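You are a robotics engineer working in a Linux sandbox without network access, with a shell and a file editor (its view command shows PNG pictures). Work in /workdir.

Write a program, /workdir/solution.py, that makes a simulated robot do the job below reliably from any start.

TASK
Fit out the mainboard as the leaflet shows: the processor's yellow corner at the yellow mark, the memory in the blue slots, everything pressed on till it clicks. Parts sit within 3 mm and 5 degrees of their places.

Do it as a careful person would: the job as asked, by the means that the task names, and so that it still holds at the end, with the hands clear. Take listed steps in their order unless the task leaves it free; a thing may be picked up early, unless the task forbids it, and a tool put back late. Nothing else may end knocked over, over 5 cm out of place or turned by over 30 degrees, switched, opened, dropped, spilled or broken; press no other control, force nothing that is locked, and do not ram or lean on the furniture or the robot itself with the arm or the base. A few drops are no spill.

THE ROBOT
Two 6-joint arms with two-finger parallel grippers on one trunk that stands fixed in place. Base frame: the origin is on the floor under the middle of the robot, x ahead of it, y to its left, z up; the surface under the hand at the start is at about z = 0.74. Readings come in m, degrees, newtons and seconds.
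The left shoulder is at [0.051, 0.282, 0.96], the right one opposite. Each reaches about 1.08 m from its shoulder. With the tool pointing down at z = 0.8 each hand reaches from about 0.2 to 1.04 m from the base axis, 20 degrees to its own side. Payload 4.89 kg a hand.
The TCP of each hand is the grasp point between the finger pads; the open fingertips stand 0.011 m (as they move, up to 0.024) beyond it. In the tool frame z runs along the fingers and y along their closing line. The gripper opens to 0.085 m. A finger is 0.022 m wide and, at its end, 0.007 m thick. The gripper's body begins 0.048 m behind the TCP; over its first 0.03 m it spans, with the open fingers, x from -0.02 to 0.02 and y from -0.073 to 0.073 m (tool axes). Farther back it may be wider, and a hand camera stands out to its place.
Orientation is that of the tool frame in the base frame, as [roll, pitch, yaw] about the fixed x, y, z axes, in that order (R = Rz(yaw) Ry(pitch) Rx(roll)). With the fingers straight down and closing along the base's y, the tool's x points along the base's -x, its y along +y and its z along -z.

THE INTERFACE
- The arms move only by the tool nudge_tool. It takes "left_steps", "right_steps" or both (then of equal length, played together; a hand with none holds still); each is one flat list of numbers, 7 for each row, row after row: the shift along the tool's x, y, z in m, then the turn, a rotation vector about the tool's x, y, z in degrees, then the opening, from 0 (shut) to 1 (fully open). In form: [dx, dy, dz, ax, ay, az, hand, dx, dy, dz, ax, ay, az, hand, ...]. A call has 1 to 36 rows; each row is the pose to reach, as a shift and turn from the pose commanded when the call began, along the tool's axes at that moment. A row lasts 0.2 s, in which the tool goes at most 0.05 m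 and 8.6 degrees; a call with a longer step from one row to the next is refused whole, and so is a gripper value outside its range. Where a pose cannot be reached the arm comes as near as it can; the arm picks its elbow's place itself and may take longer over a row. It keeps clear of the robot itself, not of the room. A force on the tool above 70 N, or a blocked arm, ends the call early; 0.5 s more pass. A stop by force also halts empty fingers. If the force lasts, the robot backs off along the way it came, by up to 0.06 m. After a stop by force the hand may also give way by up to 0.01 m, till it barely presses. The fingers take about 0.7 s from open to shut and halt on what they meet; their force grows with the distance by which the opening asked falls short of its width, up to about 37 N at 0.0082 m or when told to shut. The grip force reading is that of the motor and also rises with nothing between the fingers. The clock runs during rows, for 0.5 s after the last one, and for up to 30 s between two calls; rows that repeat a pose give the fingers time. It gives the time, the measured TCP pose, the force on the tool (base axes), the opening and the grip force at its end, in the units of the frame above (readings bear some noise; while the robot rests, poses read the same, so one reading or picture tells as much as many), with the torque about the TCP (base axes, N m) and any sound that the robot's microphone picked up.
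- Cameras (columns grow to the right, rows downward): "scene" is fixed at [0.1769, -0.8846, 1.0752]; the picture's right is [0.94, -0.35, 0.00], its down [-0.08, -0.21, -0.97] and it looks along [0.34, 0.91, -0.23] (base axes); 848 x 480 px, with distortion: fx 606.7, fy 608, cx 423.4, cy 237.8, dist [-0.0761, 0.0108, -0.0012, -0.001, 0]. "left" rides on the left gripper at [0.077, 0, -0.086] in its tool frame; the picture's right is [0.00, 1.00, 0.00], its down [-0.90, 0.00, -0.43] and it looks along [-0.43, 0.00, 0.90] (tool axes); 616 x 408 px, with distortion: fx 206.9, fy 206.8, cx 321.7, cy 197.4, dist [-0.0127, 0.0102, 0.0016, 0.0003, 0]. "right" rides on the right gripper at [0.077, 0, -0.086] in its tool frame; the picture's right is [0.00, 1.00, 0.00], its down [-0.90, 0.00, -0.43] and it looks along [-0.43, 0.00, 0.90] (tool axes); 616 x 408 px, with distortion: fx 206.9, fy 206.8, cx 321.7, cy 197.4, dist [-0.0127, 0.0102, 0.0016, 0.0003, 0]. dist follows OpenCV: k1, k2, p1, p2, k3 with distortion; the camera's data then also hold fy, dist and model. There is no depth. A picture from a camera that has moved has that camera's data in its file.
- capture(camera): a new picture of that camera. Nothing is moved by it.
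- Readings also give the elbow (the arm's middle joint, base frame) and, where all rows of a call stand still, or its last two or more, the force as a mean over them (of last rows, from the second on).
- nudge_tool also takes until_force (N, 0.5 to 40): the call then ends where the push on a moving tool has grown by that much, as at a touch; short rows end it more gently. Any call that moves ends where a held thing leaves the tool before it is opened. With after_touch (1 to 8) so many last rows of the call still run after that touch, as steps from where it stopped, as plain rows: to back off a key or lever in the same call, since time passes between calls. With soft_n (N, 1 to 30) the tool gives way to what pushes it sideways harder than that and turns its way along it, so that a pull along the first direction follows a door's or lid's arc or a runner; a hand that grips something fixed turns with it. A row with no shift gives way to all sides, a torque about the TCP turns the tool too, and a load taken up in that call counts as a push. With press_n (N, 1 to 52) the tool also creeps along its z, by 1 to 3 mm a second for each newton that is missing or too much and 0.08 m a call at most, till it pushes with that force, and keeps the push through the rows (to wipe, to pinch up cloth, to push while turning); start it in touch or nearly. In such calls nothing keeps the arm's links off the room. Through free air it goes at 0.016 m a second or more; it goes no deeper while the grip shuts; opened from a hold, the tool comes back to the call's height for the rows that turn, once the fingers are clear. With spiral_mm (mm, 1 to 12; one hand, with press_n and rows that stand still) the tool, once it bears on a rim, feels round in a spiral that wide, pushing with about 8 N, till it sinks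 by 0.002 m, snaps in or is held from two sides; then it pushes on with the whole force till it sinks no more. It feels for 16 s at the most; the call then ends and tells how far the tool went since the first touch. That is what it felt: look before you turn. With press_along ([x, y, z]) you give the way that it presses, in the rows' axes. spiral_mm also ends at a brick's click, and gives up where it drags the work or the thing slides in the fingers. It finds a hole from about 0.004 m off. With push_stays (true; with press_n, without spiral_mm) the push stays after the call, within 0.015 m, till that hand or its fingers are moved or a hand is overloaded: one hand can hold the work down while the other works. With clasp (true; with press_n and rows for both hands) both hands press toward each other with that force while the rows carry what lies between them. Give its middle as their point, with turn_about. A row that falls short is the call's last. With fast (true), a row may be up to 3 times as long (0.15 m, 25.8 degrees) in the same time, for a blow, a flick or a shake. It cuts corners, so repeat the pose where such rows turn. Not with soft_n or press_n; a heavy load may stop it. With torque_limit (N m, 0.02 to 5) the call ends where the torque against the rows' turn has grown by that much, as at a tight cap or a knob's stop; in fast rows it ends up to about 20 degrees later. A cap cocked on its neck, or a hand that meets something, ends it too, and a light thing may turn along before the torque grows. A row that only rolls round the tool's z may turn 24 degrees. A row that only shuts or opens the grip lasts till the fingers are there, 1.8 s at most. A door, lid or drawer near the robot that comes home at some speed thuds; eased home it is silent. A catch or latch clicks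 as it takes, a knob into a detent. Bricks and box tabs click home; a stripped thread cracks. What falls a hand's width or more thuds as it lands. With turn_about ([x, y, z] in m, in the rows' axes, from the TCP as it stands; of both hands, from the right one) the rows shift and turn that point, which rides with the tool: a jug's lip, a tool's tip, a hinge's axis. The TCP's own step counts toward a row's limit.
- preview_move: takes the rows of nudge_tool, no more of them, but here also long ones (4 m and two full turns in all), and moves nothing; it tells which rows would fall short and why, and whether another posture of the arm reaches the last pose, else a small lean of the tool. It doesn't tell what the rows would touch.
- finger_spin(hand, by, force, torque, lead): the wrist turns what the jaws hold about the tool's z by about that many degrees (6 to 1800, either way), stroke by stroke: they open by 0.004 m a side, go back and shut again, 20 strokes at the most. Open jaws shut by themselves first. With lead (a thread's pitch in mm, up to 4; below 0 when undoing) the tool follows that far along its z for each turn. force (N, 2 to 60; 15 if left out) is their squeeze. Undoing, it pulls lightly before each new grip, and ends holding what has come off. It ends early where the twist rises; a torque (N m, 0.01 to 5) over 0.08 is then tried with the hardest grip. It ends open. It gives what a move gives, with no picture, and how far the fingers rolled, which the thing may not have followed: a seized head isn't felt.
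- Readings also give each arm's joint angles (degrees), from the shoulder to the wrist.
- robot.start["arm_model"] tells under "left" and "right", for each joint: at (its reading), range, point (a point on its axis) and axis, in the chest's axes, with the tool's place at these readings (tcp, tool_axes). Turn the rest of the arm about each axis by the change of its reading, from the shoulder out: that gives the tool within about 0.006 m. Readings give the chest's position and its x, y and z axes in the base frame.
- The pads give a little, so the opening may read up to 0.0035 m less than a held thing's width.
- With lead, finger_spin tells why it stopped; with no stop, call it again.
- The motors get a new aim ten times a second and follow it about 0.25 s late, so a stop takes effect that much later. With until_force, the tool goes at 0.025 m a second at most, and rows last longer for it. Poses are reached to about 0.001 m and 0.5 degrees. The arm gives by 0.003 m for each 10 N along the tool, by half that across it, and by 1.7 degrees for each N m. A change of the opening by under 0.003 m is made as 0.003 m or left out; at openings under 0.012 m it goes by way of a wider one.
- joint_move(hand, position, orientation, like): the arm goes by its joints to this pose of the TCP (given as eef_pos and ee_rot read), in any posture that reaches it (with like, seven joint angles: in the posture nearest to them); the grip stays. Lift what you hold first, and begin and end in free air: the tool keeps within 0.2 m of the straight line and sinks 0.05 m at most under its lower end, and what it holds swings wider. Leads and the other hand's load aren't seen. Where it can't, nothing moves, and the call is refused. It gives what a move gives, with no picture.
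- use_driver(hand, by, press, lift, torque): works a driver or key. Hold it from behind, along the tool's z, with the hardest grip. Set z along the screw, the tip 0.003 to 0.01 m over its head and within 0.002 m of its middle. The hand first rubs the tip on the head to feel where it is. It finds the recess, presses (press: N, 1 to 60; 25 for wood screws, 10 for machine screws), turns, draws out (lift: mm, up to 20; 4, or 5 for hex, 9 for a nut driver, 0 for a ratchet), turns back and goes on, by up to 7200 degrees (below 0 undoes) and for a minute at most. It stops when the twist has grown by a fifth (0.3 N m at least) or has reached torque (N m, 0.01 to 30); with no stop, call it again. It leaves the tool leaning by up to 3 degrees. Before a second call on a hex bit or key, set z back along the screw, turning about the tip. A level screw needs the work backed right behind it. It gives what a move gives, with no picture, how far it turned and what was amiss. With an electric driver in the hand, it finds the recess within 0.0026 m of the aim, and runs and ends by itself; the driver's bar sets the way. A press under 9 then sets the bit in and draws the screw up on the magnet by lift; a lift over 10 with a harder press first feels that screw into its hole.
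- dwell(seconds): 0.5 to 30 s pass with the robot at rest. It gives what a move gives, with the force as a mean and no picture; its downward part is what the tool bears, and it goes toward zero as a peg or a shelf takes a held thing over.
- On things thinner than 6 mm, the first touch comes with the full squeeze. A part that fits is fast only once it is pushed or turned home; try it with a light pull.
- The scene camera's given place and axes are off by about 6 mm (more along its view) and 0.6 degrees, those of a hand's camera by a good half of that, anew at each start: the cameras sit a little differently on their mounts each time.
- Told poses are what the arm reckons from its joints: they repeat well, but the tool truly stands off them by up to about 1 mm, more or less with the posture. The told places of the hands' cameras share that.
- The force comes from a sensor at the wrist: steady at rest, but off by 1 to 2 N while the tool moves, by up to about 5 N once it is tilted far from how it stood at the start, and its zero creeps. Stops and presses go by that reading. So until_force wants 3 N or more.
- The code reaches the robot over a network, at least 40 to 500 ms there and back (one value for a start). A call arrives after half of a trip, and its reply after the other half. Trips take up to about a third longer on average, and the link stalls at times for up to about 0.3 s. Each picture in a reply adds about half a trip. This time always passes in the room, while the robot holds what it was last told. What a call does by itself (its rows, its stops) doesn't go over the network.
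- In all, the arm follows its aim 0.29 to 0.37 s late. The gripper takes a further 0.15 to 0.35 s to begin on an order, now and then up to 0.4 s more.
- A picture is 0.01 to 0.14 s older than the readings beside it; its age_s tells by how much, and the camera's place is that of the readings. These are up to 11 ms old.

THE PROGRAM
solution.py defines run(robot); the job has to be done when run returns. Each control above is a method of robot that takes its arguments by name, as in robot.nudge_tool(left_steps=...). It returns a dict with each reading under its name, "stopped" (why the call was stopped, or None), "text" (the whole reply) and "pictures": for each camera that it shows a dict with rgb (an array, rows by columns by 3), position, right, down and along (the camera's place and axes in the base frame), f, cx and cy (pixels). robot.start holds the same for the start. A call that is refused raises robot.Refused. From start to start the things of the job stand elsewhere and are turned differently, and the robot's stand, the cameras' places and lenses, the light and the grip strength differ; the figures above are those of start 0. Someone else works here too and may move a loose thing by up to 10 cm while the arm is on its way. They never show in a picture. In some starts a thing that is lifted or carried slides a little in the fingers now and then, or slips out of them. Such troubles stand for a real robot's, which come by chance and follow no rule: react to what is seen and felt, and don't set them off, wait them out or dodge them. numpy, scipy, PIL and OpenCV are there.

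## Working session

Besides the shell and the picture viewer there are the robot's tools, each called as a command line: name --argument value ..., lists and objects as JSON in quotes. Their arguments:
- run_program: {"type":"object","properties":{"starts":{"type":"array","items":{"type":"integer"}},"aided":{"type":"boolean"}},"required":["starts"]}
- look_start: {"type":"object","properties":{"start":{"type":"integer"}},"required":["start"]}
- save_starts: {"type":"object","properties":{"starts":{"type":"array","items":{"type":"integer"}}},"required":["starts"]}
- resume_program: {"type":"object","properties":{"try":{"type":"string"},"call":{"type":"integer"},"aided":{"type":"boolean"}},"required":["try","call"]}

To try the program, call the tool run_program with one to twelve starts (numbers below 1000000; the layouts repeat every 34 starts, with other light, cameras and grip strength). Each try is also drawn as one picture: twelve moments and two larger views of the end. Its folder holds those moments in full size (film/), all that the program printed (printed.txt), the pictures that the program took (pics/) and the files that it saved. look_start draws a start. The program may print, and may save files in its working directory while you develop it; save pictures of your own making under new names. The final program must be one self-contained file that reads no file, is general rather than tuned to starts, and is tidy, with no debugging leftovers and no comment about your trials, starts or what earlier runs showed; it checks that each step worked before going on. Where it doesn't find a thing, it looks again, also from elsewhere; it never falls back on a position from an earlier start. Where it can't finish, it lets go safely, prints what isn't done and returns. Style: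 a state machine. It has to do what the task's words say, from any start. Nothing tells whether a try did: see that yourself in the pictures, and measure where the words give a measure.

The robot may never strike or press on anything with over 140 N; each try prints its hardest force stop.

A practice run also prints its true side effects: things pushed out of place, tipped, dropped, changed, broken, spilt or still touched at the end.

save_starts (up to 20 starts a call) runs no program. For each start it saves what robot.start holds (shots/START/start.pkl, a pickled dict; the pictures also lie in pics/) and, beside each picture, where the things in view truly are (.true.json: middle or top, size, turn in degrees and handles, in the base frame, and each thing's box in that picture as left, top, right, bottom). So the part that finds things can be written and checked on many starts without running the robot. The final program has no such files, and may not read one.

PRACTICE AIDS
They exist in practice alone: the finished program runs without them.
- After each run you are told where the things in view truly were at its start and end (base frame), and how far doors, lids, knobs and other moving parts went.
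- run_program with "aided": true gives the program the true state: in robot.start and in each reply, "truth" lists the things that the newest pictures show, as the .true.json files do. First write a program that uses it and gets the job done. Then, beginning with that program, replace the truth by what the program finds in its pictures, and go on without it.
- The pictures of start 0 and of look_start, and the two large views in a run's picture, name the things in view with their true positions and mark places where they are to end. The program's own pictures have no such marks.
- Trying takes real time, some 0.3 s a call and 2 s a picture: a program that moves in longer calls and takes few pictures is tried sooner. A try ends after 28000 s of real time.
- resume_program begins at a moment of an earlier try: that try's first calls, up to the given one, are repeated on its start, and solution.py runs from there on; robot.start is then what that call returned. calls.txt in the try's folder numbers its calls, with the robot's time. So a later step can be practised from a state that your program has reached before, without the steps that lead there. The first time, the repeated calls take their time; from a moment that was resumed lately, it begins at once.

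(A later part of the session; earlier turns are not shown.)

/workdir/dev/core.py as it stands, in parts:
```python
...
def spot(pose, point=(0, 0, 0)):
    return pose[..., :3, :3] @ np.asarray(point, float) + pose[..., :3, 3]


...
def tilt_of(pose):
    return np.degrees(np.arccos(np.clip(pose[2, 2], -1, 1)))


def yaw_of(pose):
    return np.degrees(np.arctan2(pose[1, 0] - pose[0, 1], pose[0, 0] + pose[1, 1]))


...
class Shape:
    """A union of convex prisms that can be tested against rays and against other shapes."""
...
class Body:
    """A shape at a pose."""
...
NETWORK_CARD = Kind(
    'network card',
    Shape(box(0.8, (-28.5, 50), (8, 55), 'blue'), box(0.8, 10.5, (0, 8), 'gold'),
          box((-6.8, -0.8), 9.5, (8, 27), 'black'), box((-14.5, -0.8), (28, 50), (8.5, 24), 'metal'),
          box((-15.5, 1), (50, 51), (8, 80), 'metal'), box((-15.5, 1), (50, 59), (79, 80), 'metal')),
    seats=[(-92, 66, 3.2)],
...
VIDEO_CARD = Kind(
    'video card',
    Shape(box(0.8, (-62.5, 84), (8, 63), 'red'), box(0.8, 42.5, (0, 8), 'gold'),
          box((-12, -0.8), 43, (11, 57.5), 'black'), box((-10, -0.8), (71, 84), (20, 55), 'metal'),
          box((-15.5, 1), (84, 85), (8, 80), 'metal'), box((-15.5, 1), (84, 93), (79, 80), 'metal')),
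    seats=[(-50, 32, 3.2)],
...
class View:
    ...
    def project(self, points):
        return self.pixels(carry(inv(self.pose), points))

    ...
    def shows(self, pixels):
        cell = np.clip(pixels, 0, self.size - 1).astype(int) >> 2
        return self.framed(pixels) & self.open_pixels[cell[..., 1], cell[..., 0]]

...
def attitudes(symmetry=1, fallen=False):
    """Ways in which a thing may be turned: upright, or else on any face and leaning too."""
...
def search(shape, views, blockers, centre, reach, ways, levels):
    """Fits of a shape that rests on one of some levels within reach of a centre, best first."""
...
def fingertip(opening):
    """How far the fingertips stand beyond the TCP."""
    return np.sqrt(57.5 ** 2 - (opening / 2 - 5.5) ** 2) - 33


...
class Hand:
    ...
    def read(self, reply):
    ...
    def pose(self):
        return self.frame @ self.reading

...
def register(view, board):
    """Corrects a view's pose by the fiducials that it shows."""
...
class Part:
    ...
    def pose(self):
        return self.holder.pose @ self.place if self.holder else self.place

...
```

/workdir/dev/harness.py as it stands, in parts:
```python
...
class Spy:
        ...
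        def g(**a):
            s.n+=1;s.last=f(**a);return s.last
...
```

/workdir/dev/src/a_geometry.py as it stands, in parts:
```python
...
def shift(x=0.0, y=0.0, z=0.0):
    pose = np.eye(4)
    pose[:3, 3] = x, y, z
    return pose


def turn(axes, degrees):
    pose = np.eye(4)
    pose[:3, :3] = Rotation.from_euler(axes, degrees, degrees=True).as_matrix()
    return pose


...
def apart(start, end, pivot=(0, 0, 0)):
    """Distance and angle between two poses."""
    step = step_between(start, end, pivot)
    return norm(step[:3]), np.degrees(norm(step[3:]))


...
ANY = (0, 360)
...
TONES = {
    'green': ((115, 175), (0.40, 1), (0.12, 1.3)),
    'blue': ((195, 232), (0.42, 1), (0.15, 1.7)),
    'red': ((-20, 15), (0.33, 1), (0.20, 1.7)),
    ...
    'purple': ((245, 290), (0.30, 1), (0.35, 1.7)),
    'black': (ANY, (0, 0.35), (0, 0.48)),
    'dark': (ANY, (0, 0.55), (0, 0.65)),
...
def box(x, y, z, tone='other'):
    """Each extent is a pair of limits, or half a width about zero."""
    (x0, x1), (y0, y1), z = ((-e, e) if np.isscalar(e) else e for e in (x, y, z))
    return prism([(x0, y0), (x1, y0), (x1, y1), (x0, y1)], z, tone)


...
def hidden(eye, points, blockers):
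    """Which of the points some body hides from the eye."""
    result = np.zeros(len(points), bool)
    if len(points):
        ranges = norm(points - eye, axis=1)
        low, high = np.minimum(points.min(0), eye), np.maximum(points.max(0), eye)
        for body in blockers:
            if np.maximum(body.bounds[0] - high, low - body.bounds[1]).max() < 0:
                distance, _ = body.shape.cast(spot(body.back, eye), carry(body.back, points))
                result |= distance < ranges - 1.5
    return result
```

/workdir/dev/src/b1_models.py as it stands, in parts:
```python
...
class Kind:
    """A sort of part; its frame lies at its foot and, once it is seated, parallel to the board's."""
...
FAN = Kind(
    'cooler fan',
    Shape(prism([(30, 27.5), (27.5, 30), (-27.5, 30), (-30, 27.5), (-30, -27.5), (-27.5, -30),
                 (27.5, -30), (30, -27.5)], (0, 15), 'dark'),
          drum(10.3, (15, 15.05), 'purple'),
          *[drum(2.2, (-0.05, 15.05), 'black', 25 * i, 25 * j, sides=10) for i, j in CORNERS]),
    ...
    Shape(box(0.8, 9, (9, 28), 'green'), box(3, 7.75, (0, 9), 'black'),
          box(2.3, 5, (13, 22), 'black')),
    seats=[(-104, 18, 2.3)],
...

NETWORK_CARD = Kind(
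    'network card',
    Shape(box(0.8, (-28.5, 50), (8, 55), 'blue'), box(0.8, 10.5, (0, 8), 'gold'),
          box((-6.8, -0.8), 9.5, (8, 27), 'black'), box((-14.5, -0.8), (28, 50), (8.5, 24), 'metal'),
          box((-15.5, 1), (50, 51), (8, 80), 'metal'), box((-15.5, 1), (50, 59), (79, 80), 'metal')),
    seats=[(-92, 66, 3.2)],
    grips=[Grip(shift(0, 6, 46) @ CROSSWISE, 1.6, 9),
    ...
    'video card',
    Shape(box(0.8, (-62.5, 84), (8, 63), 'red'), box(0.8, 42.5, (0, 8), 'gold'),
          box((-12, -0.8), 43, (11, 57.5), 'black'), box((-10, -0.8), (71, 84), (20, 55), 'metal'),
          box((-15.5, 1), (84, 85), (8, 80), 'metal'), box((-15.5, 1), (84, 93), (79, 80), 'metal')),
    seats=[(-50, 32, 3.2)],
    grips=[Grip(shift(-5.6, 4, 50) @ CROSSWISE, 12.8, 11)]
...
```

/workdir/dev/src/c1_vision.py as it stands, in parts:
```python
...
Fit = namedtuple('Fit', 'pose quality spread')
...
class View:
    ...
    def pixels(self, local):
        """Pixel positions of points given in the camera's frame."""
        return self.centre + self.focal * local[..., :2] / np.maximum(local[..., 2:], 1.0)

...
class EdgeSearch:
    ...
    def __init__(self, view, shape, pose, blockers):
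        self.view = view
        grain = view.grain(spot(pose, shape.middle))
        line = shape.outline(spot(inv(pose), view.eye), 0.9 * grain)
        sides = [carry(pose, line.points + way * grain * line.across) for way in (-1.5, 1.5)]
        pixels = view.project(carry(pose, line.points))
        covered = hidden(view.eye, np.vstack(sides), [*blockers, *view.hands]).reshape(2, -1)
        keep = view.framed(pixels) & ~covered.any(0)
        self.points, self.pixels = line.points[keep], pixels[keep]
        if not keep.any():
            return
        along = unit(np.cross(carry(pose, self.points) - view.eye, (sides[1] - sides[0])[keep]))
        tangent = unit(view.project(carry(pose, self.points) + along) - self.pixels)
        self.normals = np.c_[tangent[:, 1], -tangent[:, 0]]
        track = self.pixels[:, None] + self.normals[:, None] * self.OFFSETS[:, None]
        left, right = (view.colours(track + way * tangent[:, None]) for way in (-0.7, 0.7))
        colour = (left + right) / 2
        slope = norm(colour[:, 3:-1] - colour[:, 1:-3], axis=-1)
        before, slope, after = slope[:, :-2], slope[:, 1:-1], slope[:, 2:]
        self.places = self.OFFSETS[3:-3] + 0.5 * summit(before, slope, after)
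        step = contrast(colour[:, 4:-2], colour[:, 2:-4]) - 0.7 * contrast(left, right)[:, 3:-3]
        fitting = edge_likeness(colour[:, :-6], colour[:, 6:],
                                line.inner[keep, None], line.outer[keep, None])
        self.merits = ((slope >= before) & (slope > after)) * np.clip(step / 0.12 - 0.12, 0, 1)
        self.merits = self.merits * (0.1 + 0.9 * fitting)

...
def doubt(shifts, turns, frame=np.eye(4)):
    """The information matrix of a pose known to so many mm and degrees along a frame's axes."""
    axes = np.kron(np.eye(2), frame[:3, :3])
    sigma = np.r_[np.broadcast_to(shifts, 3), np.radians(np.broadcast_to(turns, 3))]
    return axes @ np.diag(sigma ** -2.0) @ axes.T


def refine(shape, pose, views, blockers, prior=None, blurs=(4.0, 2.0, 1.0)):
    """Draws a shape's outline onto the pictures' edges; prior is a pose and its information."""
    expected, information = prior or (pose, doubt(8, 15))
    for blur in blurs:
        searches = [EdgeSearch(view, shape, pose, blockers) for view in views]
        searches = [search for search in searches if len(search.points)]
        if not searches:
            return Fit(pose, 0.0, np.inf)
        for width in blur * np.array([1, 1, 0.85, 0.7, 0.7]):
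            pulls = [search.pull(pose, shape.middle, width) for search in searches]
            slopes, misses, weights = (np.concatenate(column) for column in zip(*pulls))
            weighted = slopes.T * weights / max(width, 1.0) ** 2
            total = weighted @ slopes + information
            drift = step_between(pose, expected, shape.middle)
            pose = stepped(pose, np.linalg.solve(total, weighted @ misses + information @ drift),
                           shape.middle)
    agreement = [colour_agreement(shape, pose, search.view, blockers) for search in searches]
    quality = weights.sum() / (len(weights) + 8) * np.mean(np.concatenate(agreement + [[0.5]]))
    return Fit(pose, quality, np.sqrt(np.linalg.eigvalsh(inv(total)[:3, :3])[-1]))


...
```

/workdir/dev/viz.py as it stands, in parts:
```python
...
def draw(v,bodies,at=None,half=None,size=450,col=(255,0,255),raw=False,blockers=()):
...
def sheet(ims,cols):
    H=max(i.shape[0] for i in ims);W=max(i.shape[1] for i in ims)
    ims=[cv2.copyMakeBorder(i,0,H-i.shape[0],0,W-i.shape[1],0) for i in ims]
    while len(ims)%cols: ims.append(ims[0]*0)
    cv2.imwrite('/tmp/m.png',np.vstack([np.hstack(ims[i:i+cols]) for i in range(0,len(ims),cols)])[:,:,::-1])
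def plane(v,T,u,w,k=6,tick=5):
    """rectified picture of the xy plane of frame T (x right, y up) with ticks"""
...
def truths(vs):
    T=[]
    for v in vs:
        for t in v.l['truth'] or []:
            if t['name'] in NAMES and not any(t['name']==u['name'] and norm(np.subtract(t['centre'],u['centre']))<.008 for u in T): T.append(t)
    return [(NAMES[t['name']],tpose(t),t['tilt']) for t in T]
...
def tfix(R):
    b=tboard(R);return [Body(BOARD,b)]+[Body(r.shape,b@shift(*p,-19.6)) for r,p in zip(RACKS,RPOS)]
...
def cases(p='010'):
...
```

View /tmp/m.png

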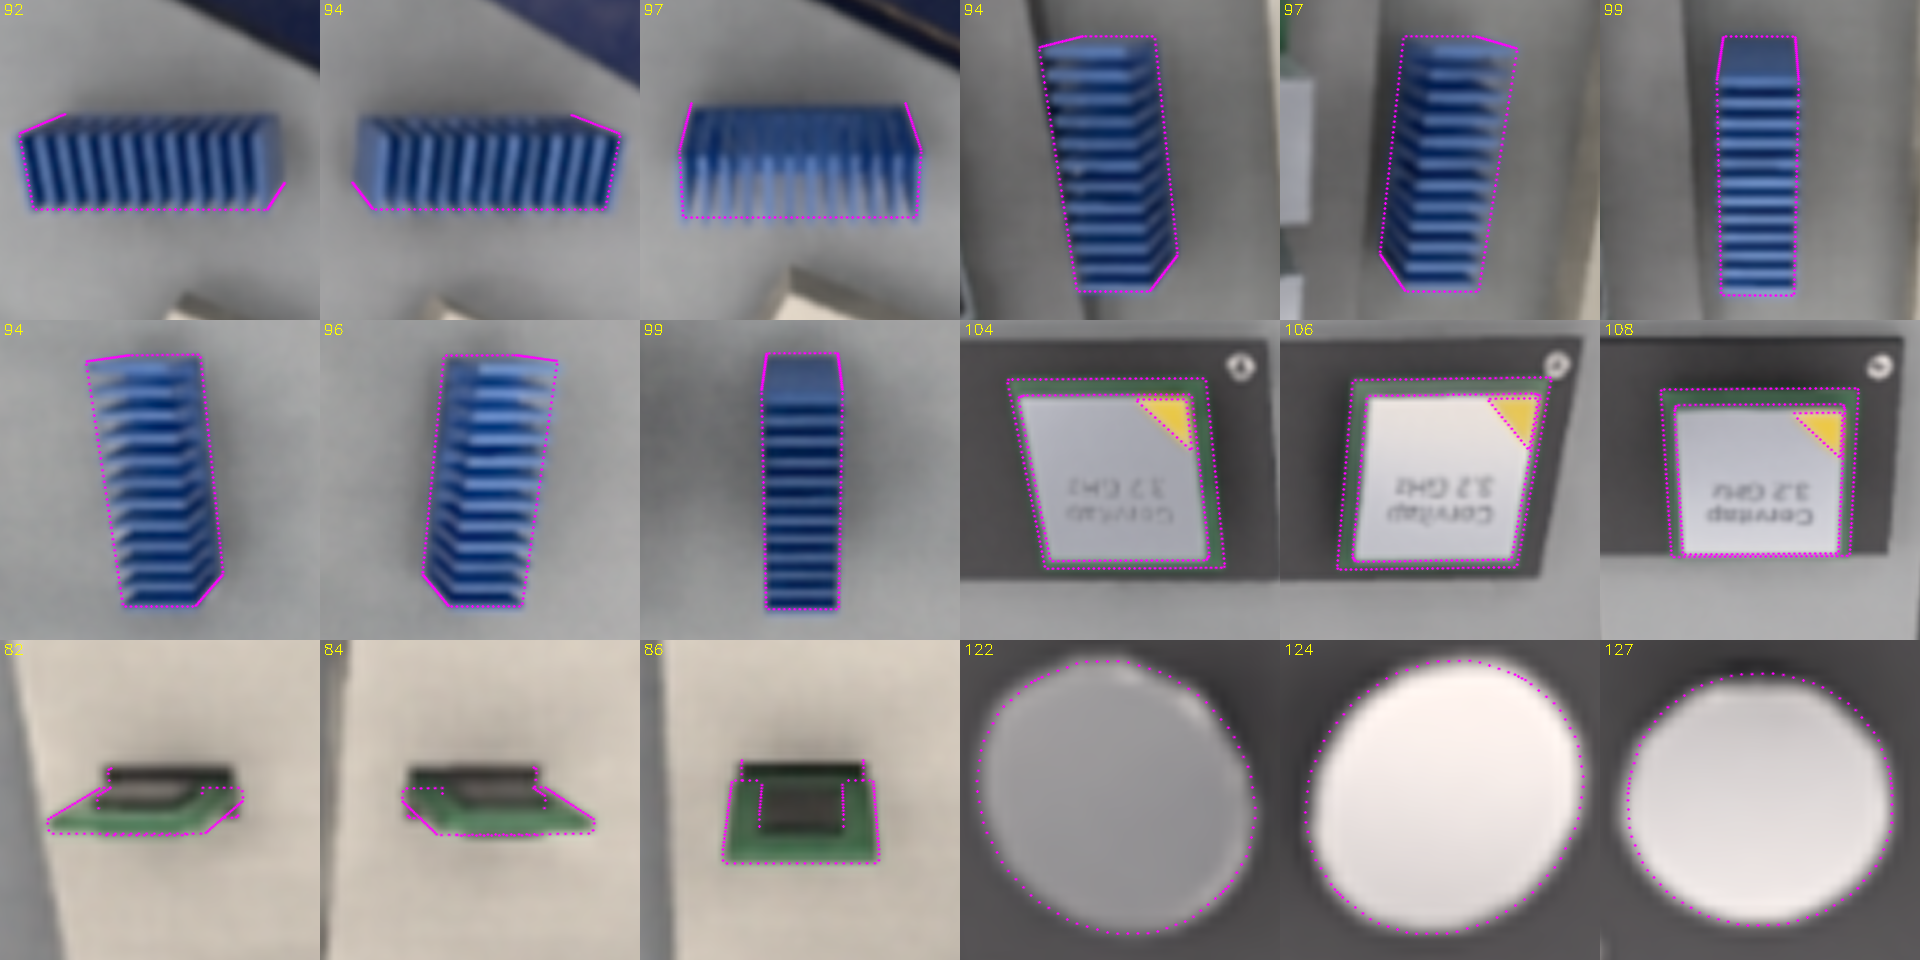

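```bash
cd /workdir/dev; python3 - <<'EOF'
p='src/a_geometry.py';s=open(p).read()
s=s.replace("'green': ((115, 175), (0.40, 1), (0.12, 1.3))","'green': ((105, 170), (0.24, 1), (0.12, 1.3))")
s=s.replace("'blue': ((195, 232), (0.42, 1)","'blue': ((200, 238), (0.36, 1)")
s=s.replace("'black': (ANY, (0, 0.35), (0, 0.48))","'black': (ANY, (0, 0.28), (0, 0.54))")
s=s.replace("result |= distance < ranges - 1.5","result |= distance < ranges - 3")
open(p,'w').write(s)
p='src/b1_models.py';s=open(p).read()
s=s.replace("          box(2.3, 5, (13, 22), 'black')),","          box((-2.3, -0.8), 5, (13, 22), 'black'), box((0.8, 2.3), 5, (13, 22), 'black')),")
open(p,'w').write(s)
p='src/c1_vision.py';s=open(p).read()
s=s.replace("        self.points, self.pixels = line.points[keep], pixels[keep]\n","        self.points, self.pixels = line.points[keep], pixels[keep]\n        self.share = keep.sum() / max(len(keep), 1)\n")
s=s.replace("    return Fit(pose, quality, np.sqrt","    quality *= min(1, np.sqrt(sum(search.share for search in searches) / min(len(views), 2)))\n    return Fit(pose, quality, np.sqrt")
open(p,'w').write(s)
EOF
./py <<'EOF'
import collections
D=collections.defaultdict(list);rng=np.random.default_rng(0)
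for R,k,P,vs,bl in cases():
    P=shift(z=.8)@P
    f=refine(k.shape,P,vs,bl,(P,doubt((8,8,.15),(.2,.2,15))));g=refine(k.shape,f.pose,vs,bl)
    W=[]
    for i in range(6):
        a=rng.uniform(0,6.28);Q=shift(np.cos(a)*25,np.sin(a)*25)@P@turn('z',rng.uniform(-30,30));h=refine(k.shape,Q,vs,bl,(Q,doubt((8,8,.15),(.2,.2,15))))
        if apart(h.pose,f.pose)[0]>4: W.append(h.quality)
    D[k.name].append([f.quality,g.quality/f.quality,max(W+[0]),*err(k,f.pose,P)[[0,1,4]],*err(k,g.pose,P)[[2,3]]])
for n,a in D.items():
    a=np.array(a);print('%-20s q %.2f..%.2f free ratio %.2f wrong %.2f'%(n,a[:,0].min(),a[:,0].max(),a[:,1].max(),a[:,2].max()),'xy,yaw|z,tilt',a[:,3:].mean(0),a[:,3:].std(0))
EOF
```

```text
processor heat sink  q 0.51..0.65 free ratio 1.14 wrong 0.30 xy,yaw|z,tilt [-0.18 -0.3  -0.   -1.42  0.67] [0.5  0.71 0.29 0.54 0.39]
push pin             q 0.61..0.78 free ratio 1.11 wrong 0.69 xy,yaw|z,tilt [-0.22 -0.19 -0.81 -1.13  0.29] [0.31 0.51 4.38 0.4  0.07]
cooler fan           q 0.54..0.73 free ratio 1.02 wrong 0.12 xy,yaw|z,tilt [-0.02 -0.5  -0.11 -0.28  0.37] [0.4  0.62 0.33 0.42 0.17]
narrow heat sink     q 0.41..0.57 free ratio 1.19 wrong 0.16 xy,yaw|z,tilt [ 0.04 -0.04 -0.09 -1.42  2.37] [0.39 0.21 0.26 1.61 0.97]
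memory stick         q 0.33..0.42 free ratio 1.25 wrong 0.40 xy,yaw|z,tilt [ 0.01 -0.17 -0.15 -1.05  0.72] [0.38 0.51 0.18 0.45 0.5 ]
security module      q 0.36..0.58 free ratio 1.05 wrong 0.04 xy,yaw|z,tilt [ 0.13 -0.16  0.24  0.19  0.53] [0.32 0.46 0.6  0.61 0.27]
coin cell            q 0.82..0.86 free ratio 1.09 wrong 0.21 xy,yaw|z,tilt [ 0.12 -0.16 -0.26  0.1   8.31] [0.36 0.35 3.38 0.37 1.58]
network card         q 0.25..0.33 free ratio 1.07 wrong 0.09 xy,yaw|z,tilt [-0.8   0.1  -0.99 -0.69  1.03] [0.37 0.46 0.15 0.7  0.42]
video card           q 0.30..0.42 free ratio 1.23 wrong 0.18 xy,yaw|z,tilt [-0.98 -1.2  -0.72 -1.39  2.01] [0.54 1.05 0.18 0.57 0.76]
processor            q 0.45..0.56 free ratio 1.05 wrong 0.10 xy,yaw|z,tilt [-0.14 -0.08 -0.01 -0.13  2.98] [0.5  0.43 0.35 0.29 0.65]
```

```bash
cd /workdir/dev; ./py <<'EOF'
C=[c for c in cases() if c[1] in(NETWORK_CARD,VIDEO_CARD) and c[0].name in('13','20','27','18','1')]
def net(p): return Shape(box(0.8,(p[0],p[1]),(8,p[2]),'blue'),box(0.8,10.5,(0,8),'gold'),box((p[3],-.8),(p[4],p[5]),(p[6],p[7]),'black'),box((p[8],-.8),(p[9],p[1]),(p[10],p[11]),'metal'),box((p[12],p[13]),(p[1],p[1]+1),(8,p[14]),'metal'),box((p[12],p[13]),(p[1],p[15]),(p[14]-1,p[14]),'metal'))
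def vid(p): return Shape(box(0.8,(p[0],p[1]),(8,p[2]),'red'),box(0.8,42.5,(0,8),'gold'),box((p[3],-.8),(p[4],p[5]),(p[6],p[7]),'black'),box((p[8],-.8),(p[9],p[1]),(p[10],p[11]),'metal'),box((p[12],p[13]),(p[1],p[1]+1),(8,p[14]),'metal'),box((p[12],p[13]),(p[1],p[15]),(p[14]-1,p[14]),'metal'))
ims=[]
for k,mk,p in((NETWORK_CARD,net,[-28.5,50,55,-6.8,-9.5,9.5,8,27,-14.5,28,8.5,24,-15.5,1,80,59]),(VIDEO_CARD,vid,[-62.5,84,63,-12,-43,43,11,57.5,-10,71,20,55,-15.5,1,80,93])):
    cs=[(P,vs+R.tag('survey','left')[4:]+R.tag('survey','left')[:2],bl) for R,kk,P,vs,bl in C if kk is k];p=np.array(p,float)
    Ps=[refine(k.shape,P,vs,bl).pose for P,vs,bl in cs]
    def q(p):
        sh=mk(p);return np.mean([refine(sh,P,vs,bl,blurs=(.7,)).quality for P,(_,vs,bl) in zip(Ps,cs)])
    best=q(p);print(best)
    for st in (1,.5):
        for j in range(len(p)):
            if j==2: continue
            for sg in(1,-1):
                while 1:
                    t=p.copy();t[j]+=sg*st;v=q(t)
                    if v>best+.0005: best,p=v,t
                    else: break
        Ps=[refine(mk(p),P,vs,bl).pose for P,(_,vs,bl) in zip(Ps,cs)]
    print(best,list(map(float,p)),[err(k,a,c[0]) for a,c in zip(Ps,cs)])
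    ims+=[draw(v,[Body(mk(p),Ps[3])],spot(Ps[3],k.shape.middle),k.shape.radius*1.2,480,blockers=cs[3][2]) for v in cs[3][1][:3]+cs[3][1][4:5]]
sheet(ims,4)
EOF
```

```text
0.22957771037333535
0.3293994503859017 [-28.0, 49.0, 55.0, -6.8, -8.0, 11.5, 7.5, 28.0, -14.0, 30.0, 7.5, 24.0, -14.0, 1.5, 79.5, 60.0] [array([-1.55, -1.17,  1.63,  0.47,  0.02]), array([-0.58, -0.5 ,  1.34,  0.28, -0.14]), array([-1.17, -0.65,  1.64,  0.25, -0.18]), array([-1.07, -0.41,  1.27,  0.29, -0.32]), array([-1.52, -0.16,  1.16,  0.35,  0.05])]
0.2688508128870247
0.4370450731725805 [-60.5, 84.5, 63.0, -12.5, -43.5, 40.5, 8.5, 57.5, -10.0, 73.5, 20.5, 55.0, -14.0, 1.5, 80.0, 96.0] [array([-1.28, -2.58,  0.94,  0.3 ,  0.13]), array([-0.38, -2.21,  1.11,  0.45, -0.07]), array([-1.03, -2.29,  1.04,  0.41, -0.11]), array([-1.14, -2.34,  1.3 ,  0.22, -0.35]), array([-1.3 , -1.65,  0.84,  0.2 ,  0.1 ])]
```

View /tmp/m.png

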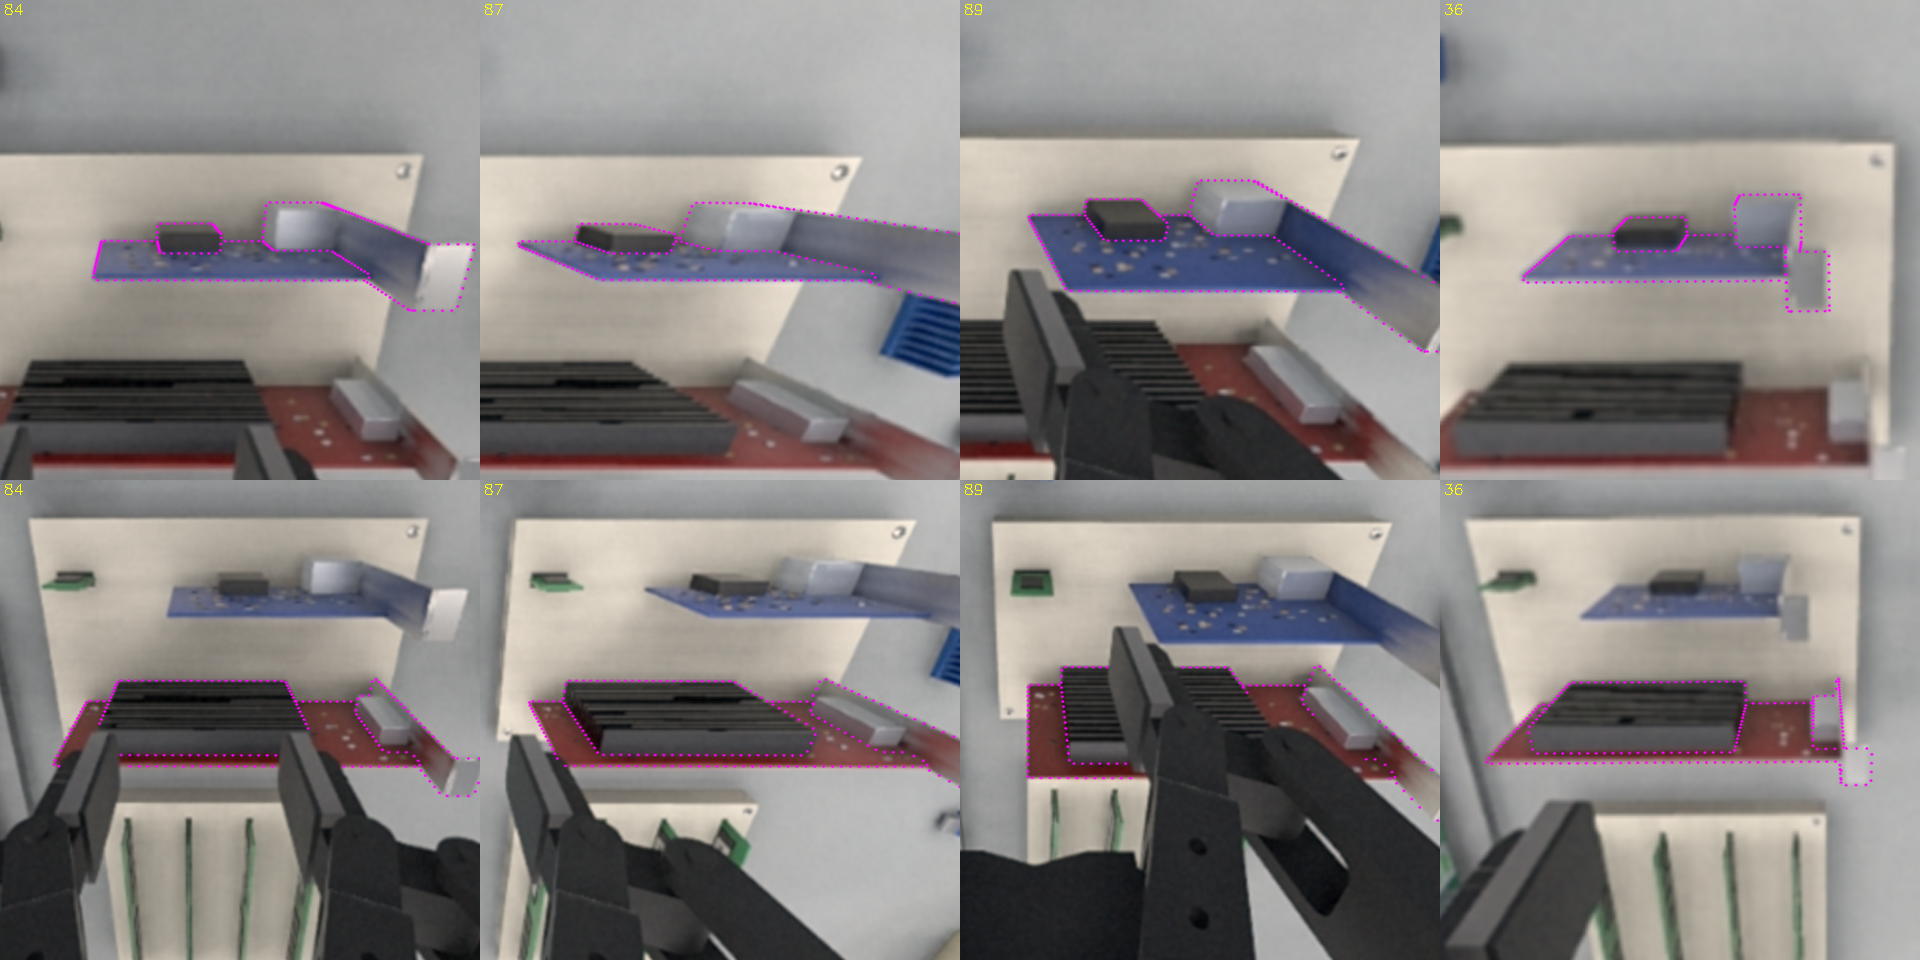

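```bash
cd /workdir/dev; python3 - <<'EOF'
p='src/b1_models.py';s=open(p).read()
a=s.index("    Shape(box(0.8, (-28.5, 50)");b=s.index("    seats=[(-92, 66")
s=s[:a]+"""    Shape(box(0.8, (-28.5, 48.5), (8, 55.5), 'blue'), box(0.8, 10.5, (0, 8), 'gold'),
          box((-6.8, -0.8), (-8.5, 11), (8, 28.5), 'black'),
          box((-14, -0.8), (29.5, 48.5), (8, 24.5), 'metal'), *bracket(48.5)),
"""+s[b:]
a=s.index("    Shape(box(0.8, (-62.5, 84)");b=s.index("    seats=[(-50, 32")
s=s[:a]+"""    Shape(box(0.8, (-62, 83), (8, 63), 'red'), box(0.8, 42.5, (0, 8), 'gold'),
          box((-12.5, -0.8), (-45, 39), (8.5, 57.5), 'black'),
          box((-10, -0.8), (72, 83), (20.5, 55), 'metal'), *bracket(83)),
"""+s[b:]
s=s.replace("NETWORK_CARD = Kind(","""
def bracket(y):
    return [box((-14, 1.5), (y, y + 1), (8, 80), 'metal'), box((-14, 1.5), (y, y + 11), (79, 80), 'metal')]


NETWORK_CARD = Kind(""")
open(p,'w').write(s)
EOF
./py <<'EOF'
R=Run('010_start20');vs=[R[i] for i in(99,104,106,108)];fx=tfix(R);T=truths(vs)
bl=fx+[Body(k.shape,p) for k,p,_ in T if k is not VIDEO_CARD];k=VIDEO_CARD
t=time.time();f=search(k.shape,vs,bl,np.array([524,323,0]),100,attitudes(1,True),[740,752]);print(time.time()-t,[(round(x.quality,2),spot(x.pose,k.shape.middle),round(tilt_of(x.pose))) for x in f[:3]])
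YZ=turn('z',90)@turn('x',90)
ims=[plane(R[i],f[0].pose@shift(.8)@YZ,(-70,95),(-6,20),8) for i in (104,106,108)]
R=Run('009')
for ids,k,u in(((351,352),NETWORK_CARD,(-70,95)),((385,386),VIDEO_CARD,(-70,95))):
    vs=[R[i] for i in ids];H,w=vs[0].l['hands'][0]
    for v in vs: register(v,v.l['board'])
    fs=[refine(k.shape,H@turn('z',a)@shift(0,-dy,-fingertip(w)-(41 if k is NETWORK_CARD else 46))@shift(0 if k is NETWORK_CARD else 5.6),vs,[]) for a in(90,-90) for dy in(-3,3)]
    f=max(fs,key=lambda f:f.quality);print(f.quality)
    ims.append(plane(vs[1],f.pose@YZ,u,(-6,20),8))
    v=R[R.ids[R.ids.index(ids[1])+2]];P=v.l['hands'][1][0]@inv(H)@f.pose;g=refine(k.shape,P,[v],[],(P,doubt(1,1)));ims.append(plane(v,g.pose@YZ,u,(-6,20),8))
sheet(ims,1)
EOF
```

```text
2.6343767642974854 [(np.float64(0.58), array([501.42, 350.9 , 759.19]), 90), (np.float64(0.41), array([509.73, 339.27, 759.33]), 90), (np.float64(0.41), array([509.73, 339.27, 759.34]), 90)]
0.41434102139149204
0.3746533522753634
```

View /tmp/m.png

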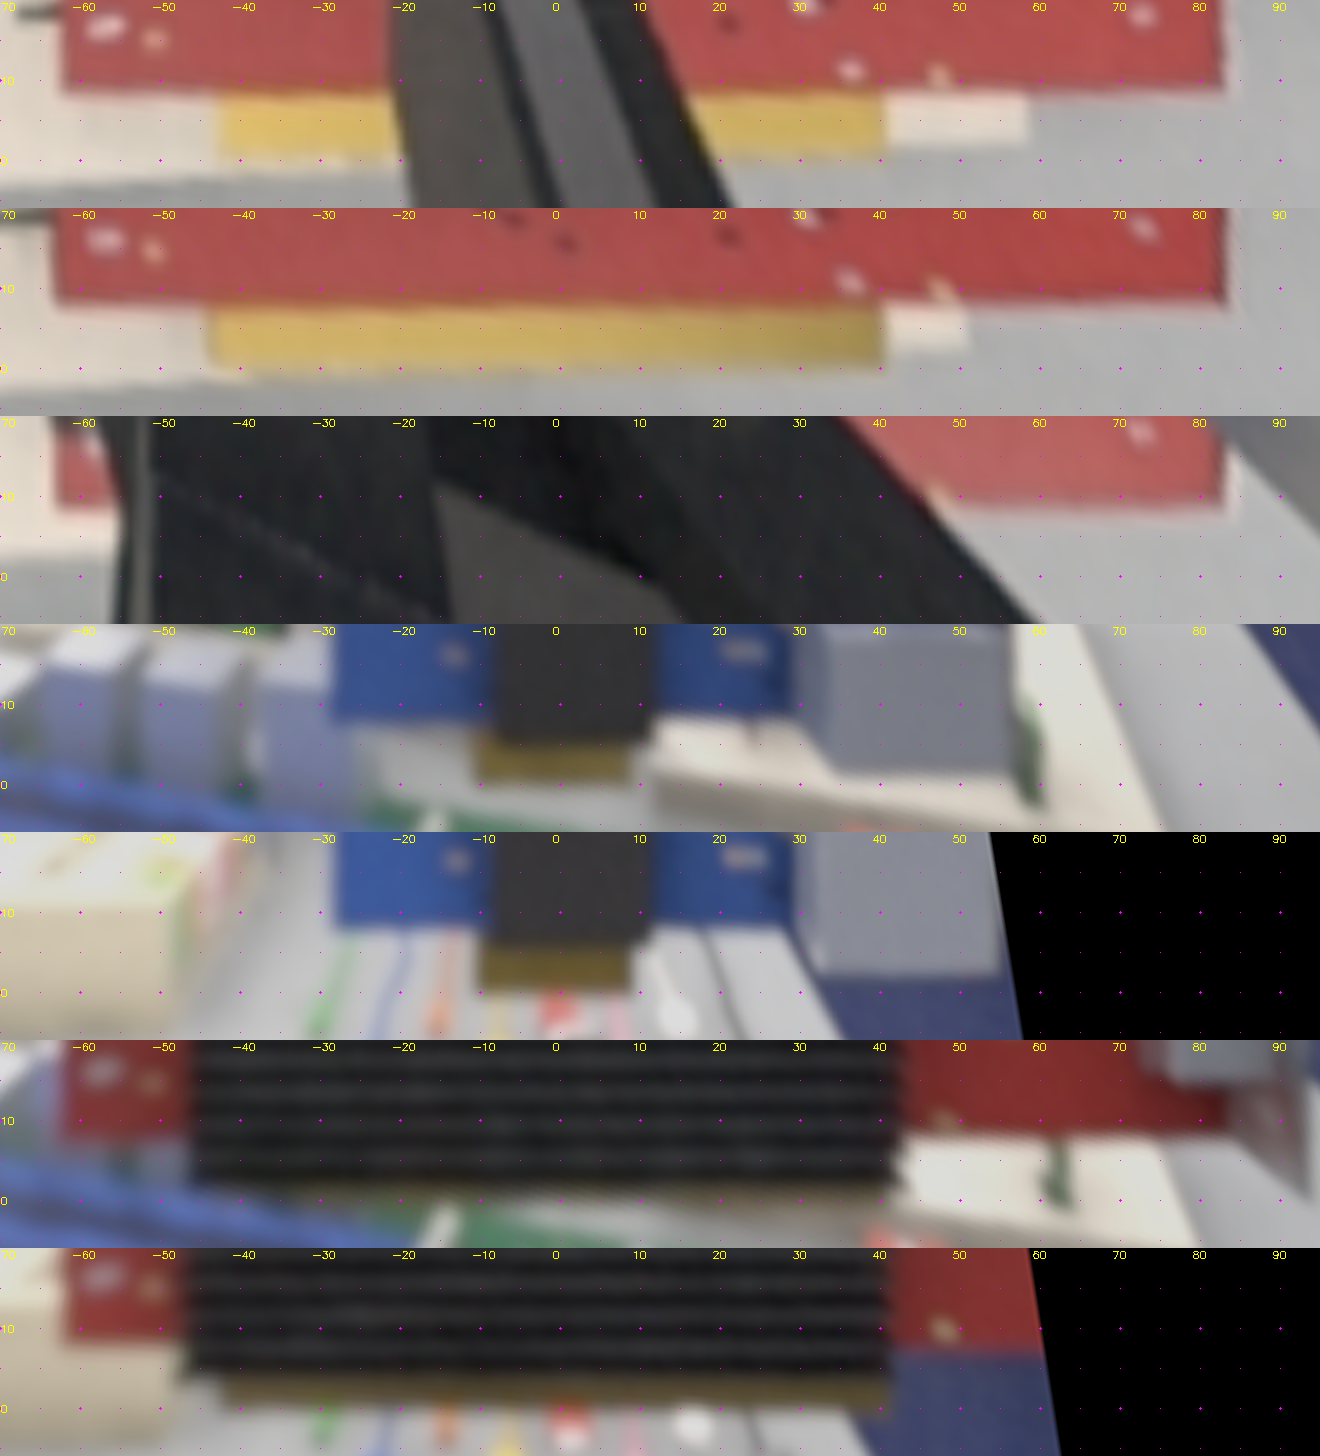

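```bash
cd /workdir/dev; python3 - <<'EOF'
p='src/b1_models.py';s=open(p).read()
for a,b in [("(-28.5, 48.5)","(-27.7, 49.3)"),("box(0.8, 10.5,","box(0.8, 10,"),("(-8.5, 11)","(-7.7, 11.8)"),("(29.5, 48.5)","(30.3, 49.3)"),("bracket(48.5)","bracket(49.3)"),
 ("(-62, 83)","(-61.3, 84)"),("0.8, 42.5,","0.8, 42,"),("(-45, 39)","(-44, 40)"),("(72, 83)","(73, 84)"),("bracket(83)","bracket(84)")]:
    assert a in s,a;s=s.replace(a,b)
open(p,'w').write(s)
EOF
./py <<'EOF'
ims=[]
for R,k,P,vs,bl in cases():
    if k is FAN:
        f=refine(k.shape,P,vs,bl).pose
        c=[(spot(inv(f),v.eye),v) for v in vs+R.tag('survey')+R.tag('cal','right') if v.shows(v.project(spot(f)[None]))[0] and v.l['tag']!='cal']
        e,v=min(c,key=lambda c:(c[0][0]+30)/norm(c[0])**2)
        if (e[0]+30)/norm(e)**2<-.0018: ims+=[draw(v,[],spot(f),48,300),plane(v,f@shift(-30)@turn('z',-90)@turn('x',90),(-37,37),(-15,30),4)]
R=Run('009')
for i in R.ids[R.ids.index(190):][:5]: ims.append(draw(R[i],[],spot(R[i].l['hands'][R[i].l['side']=='left'][0],(0,0,-15)),55,300))
sheet(ims[-18:],6)
EOF
```

```text
(no output)
```

View /tmp/m.png

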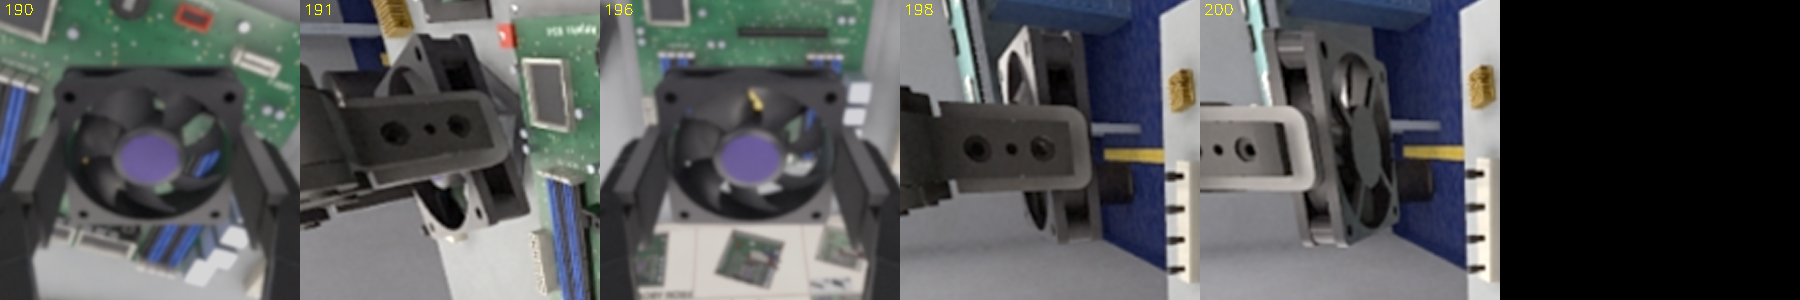

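```bash
cd /workdir/dev; ./py <<'EOF'
ims=[]
for R,k,P,vs,bl in cases():
    if k is FAN:
        f=refine(k.shape,P,vs,bl).pose
        c=[(spot(inv(f),v.eye),v) for v in vs+R.tag('survey')+R.tag('processor heat sink') if v.shows(v.project(spot(f)[None]))[0]]
        e,v=min(c,key=lambda c:(c[0][0]+30)/norm(c[0])**2);print(R.name,e,round(yaw_of(f)))
        if (e[0]+30)/norm(e)**2<-.0009: ims+=[draw(v,[],spot(f),48,300),plane(v,f@shift(-30)@turn('z',-90)@turn('x',90),(-37,37),(-15,30),4)]
sheet(ims[-18:],6)
EOF
ls ../runs/006_start24/pics | tr '\n' ' '; grep -n -i fan ../runs/006_start24/printed.txt | cut -c1-150 | head
```

```text
0 [ -10.93 -576.77  296.58] -151
1 [-70.98  15.76 206.1 ] 91
4 [-285.82 -368.62  289.31] -127
13 [ -60.75 -404.27  294.39] -159
14 [-65.65 122.62 188.89] 82
18 [-366.46  -47.25  289.5 ] -90
19 [-130.89  -90.22  204.25] -72
20 [ 44.28 122.39 292.35] 136
27 [-275.81  212.84  296.76] 49
32 [-254.62 -459.94  299.  ] -133
000_left.json 000_left.png 000_right.json 000_right.png 000_scene.json 000_scene.png 004_right.json 004_right.png 008_right.json 008_right.png 012_right.json 012_right.png 015_right.json 015_right.png 018_right.json 018_right.png 021_right.json 021_right.png 029_right.json 029_right.png 034_right.json 034_right.png 037_right.json 037_right.png 041_right.json 041_right.png 045_right.json 045_right.png 048_right.json 048_right.png 050_right.json 050_right.png 054_right.json 054_right.png 059_right.json 059_right.png 062_right.json 062_right.png 066_right.json 066_right.png 069_right.json 069_right.png 072_right.json 072_right.png 074_right.json 074_right.png 078_right.json 078_right.png 082_right.json 082_right.png 086_right.json 086_right.png 090_right.json 090_right.png 093_right.json 093_right.png 096_right.json 096_right.png 098_right.json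 098_right.png 102_right.json 102_right.png 106_right.json 106_right.png 110_right.json 110_right.png 113_right.json 113_right.png 117_right.json 117_right.png 119_right.json 119_right.png 122_right.json 122_right.png 125_right.json 125_right.png 130_right.json 130_right.png 133_right.json 133_right.png 136_right.json 136_right.png 140_right.json 140_right.png 142_right.json 142_right.png 145_right.json 145_right.png 148_right.json 148_right.png 152_right.json 152_right.png 156_right.json 156_right.png 159_right.json 159_right.png 162_right.json 162_right.png 165_right.json 165_right.png 167_right.json 167_right.png 170_right.json 170_right.png 174_right.json 174_right.png 176_right.json 176_right.png 178_right.json 178_right.png 180_right.json 180_right.png 183_right.json 183_right.png 185_right.json 185_right.png 187_right.json 187_right.png 189_right.json 189_right.png 192_right.json 192_right.png 173:===== cooler fan
176:   TRUE cooler fan [  99. -210.  748.] -74.0 0 [0.74, 0.755]
178:   TRUE cooler fan [  99. -210.  866.] -74.0 0 [0.858, 0.873]
180:   TRUE cooler fan [ 36.  -1. 826.] -90.0 0 [0.819, 0.834]
183:   TRUE cooler fan [ 35.  -1. 807.] -90.0 0 [0.8, 0.815]
185:   TRUE cooler fan [ 35.  -1. 806.] -90.0 0 [0.798, 0.813]
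188:   TRUE cooler fan [ 35.  -1. 806.] -90.0 0 [0.798, 0.813]
```

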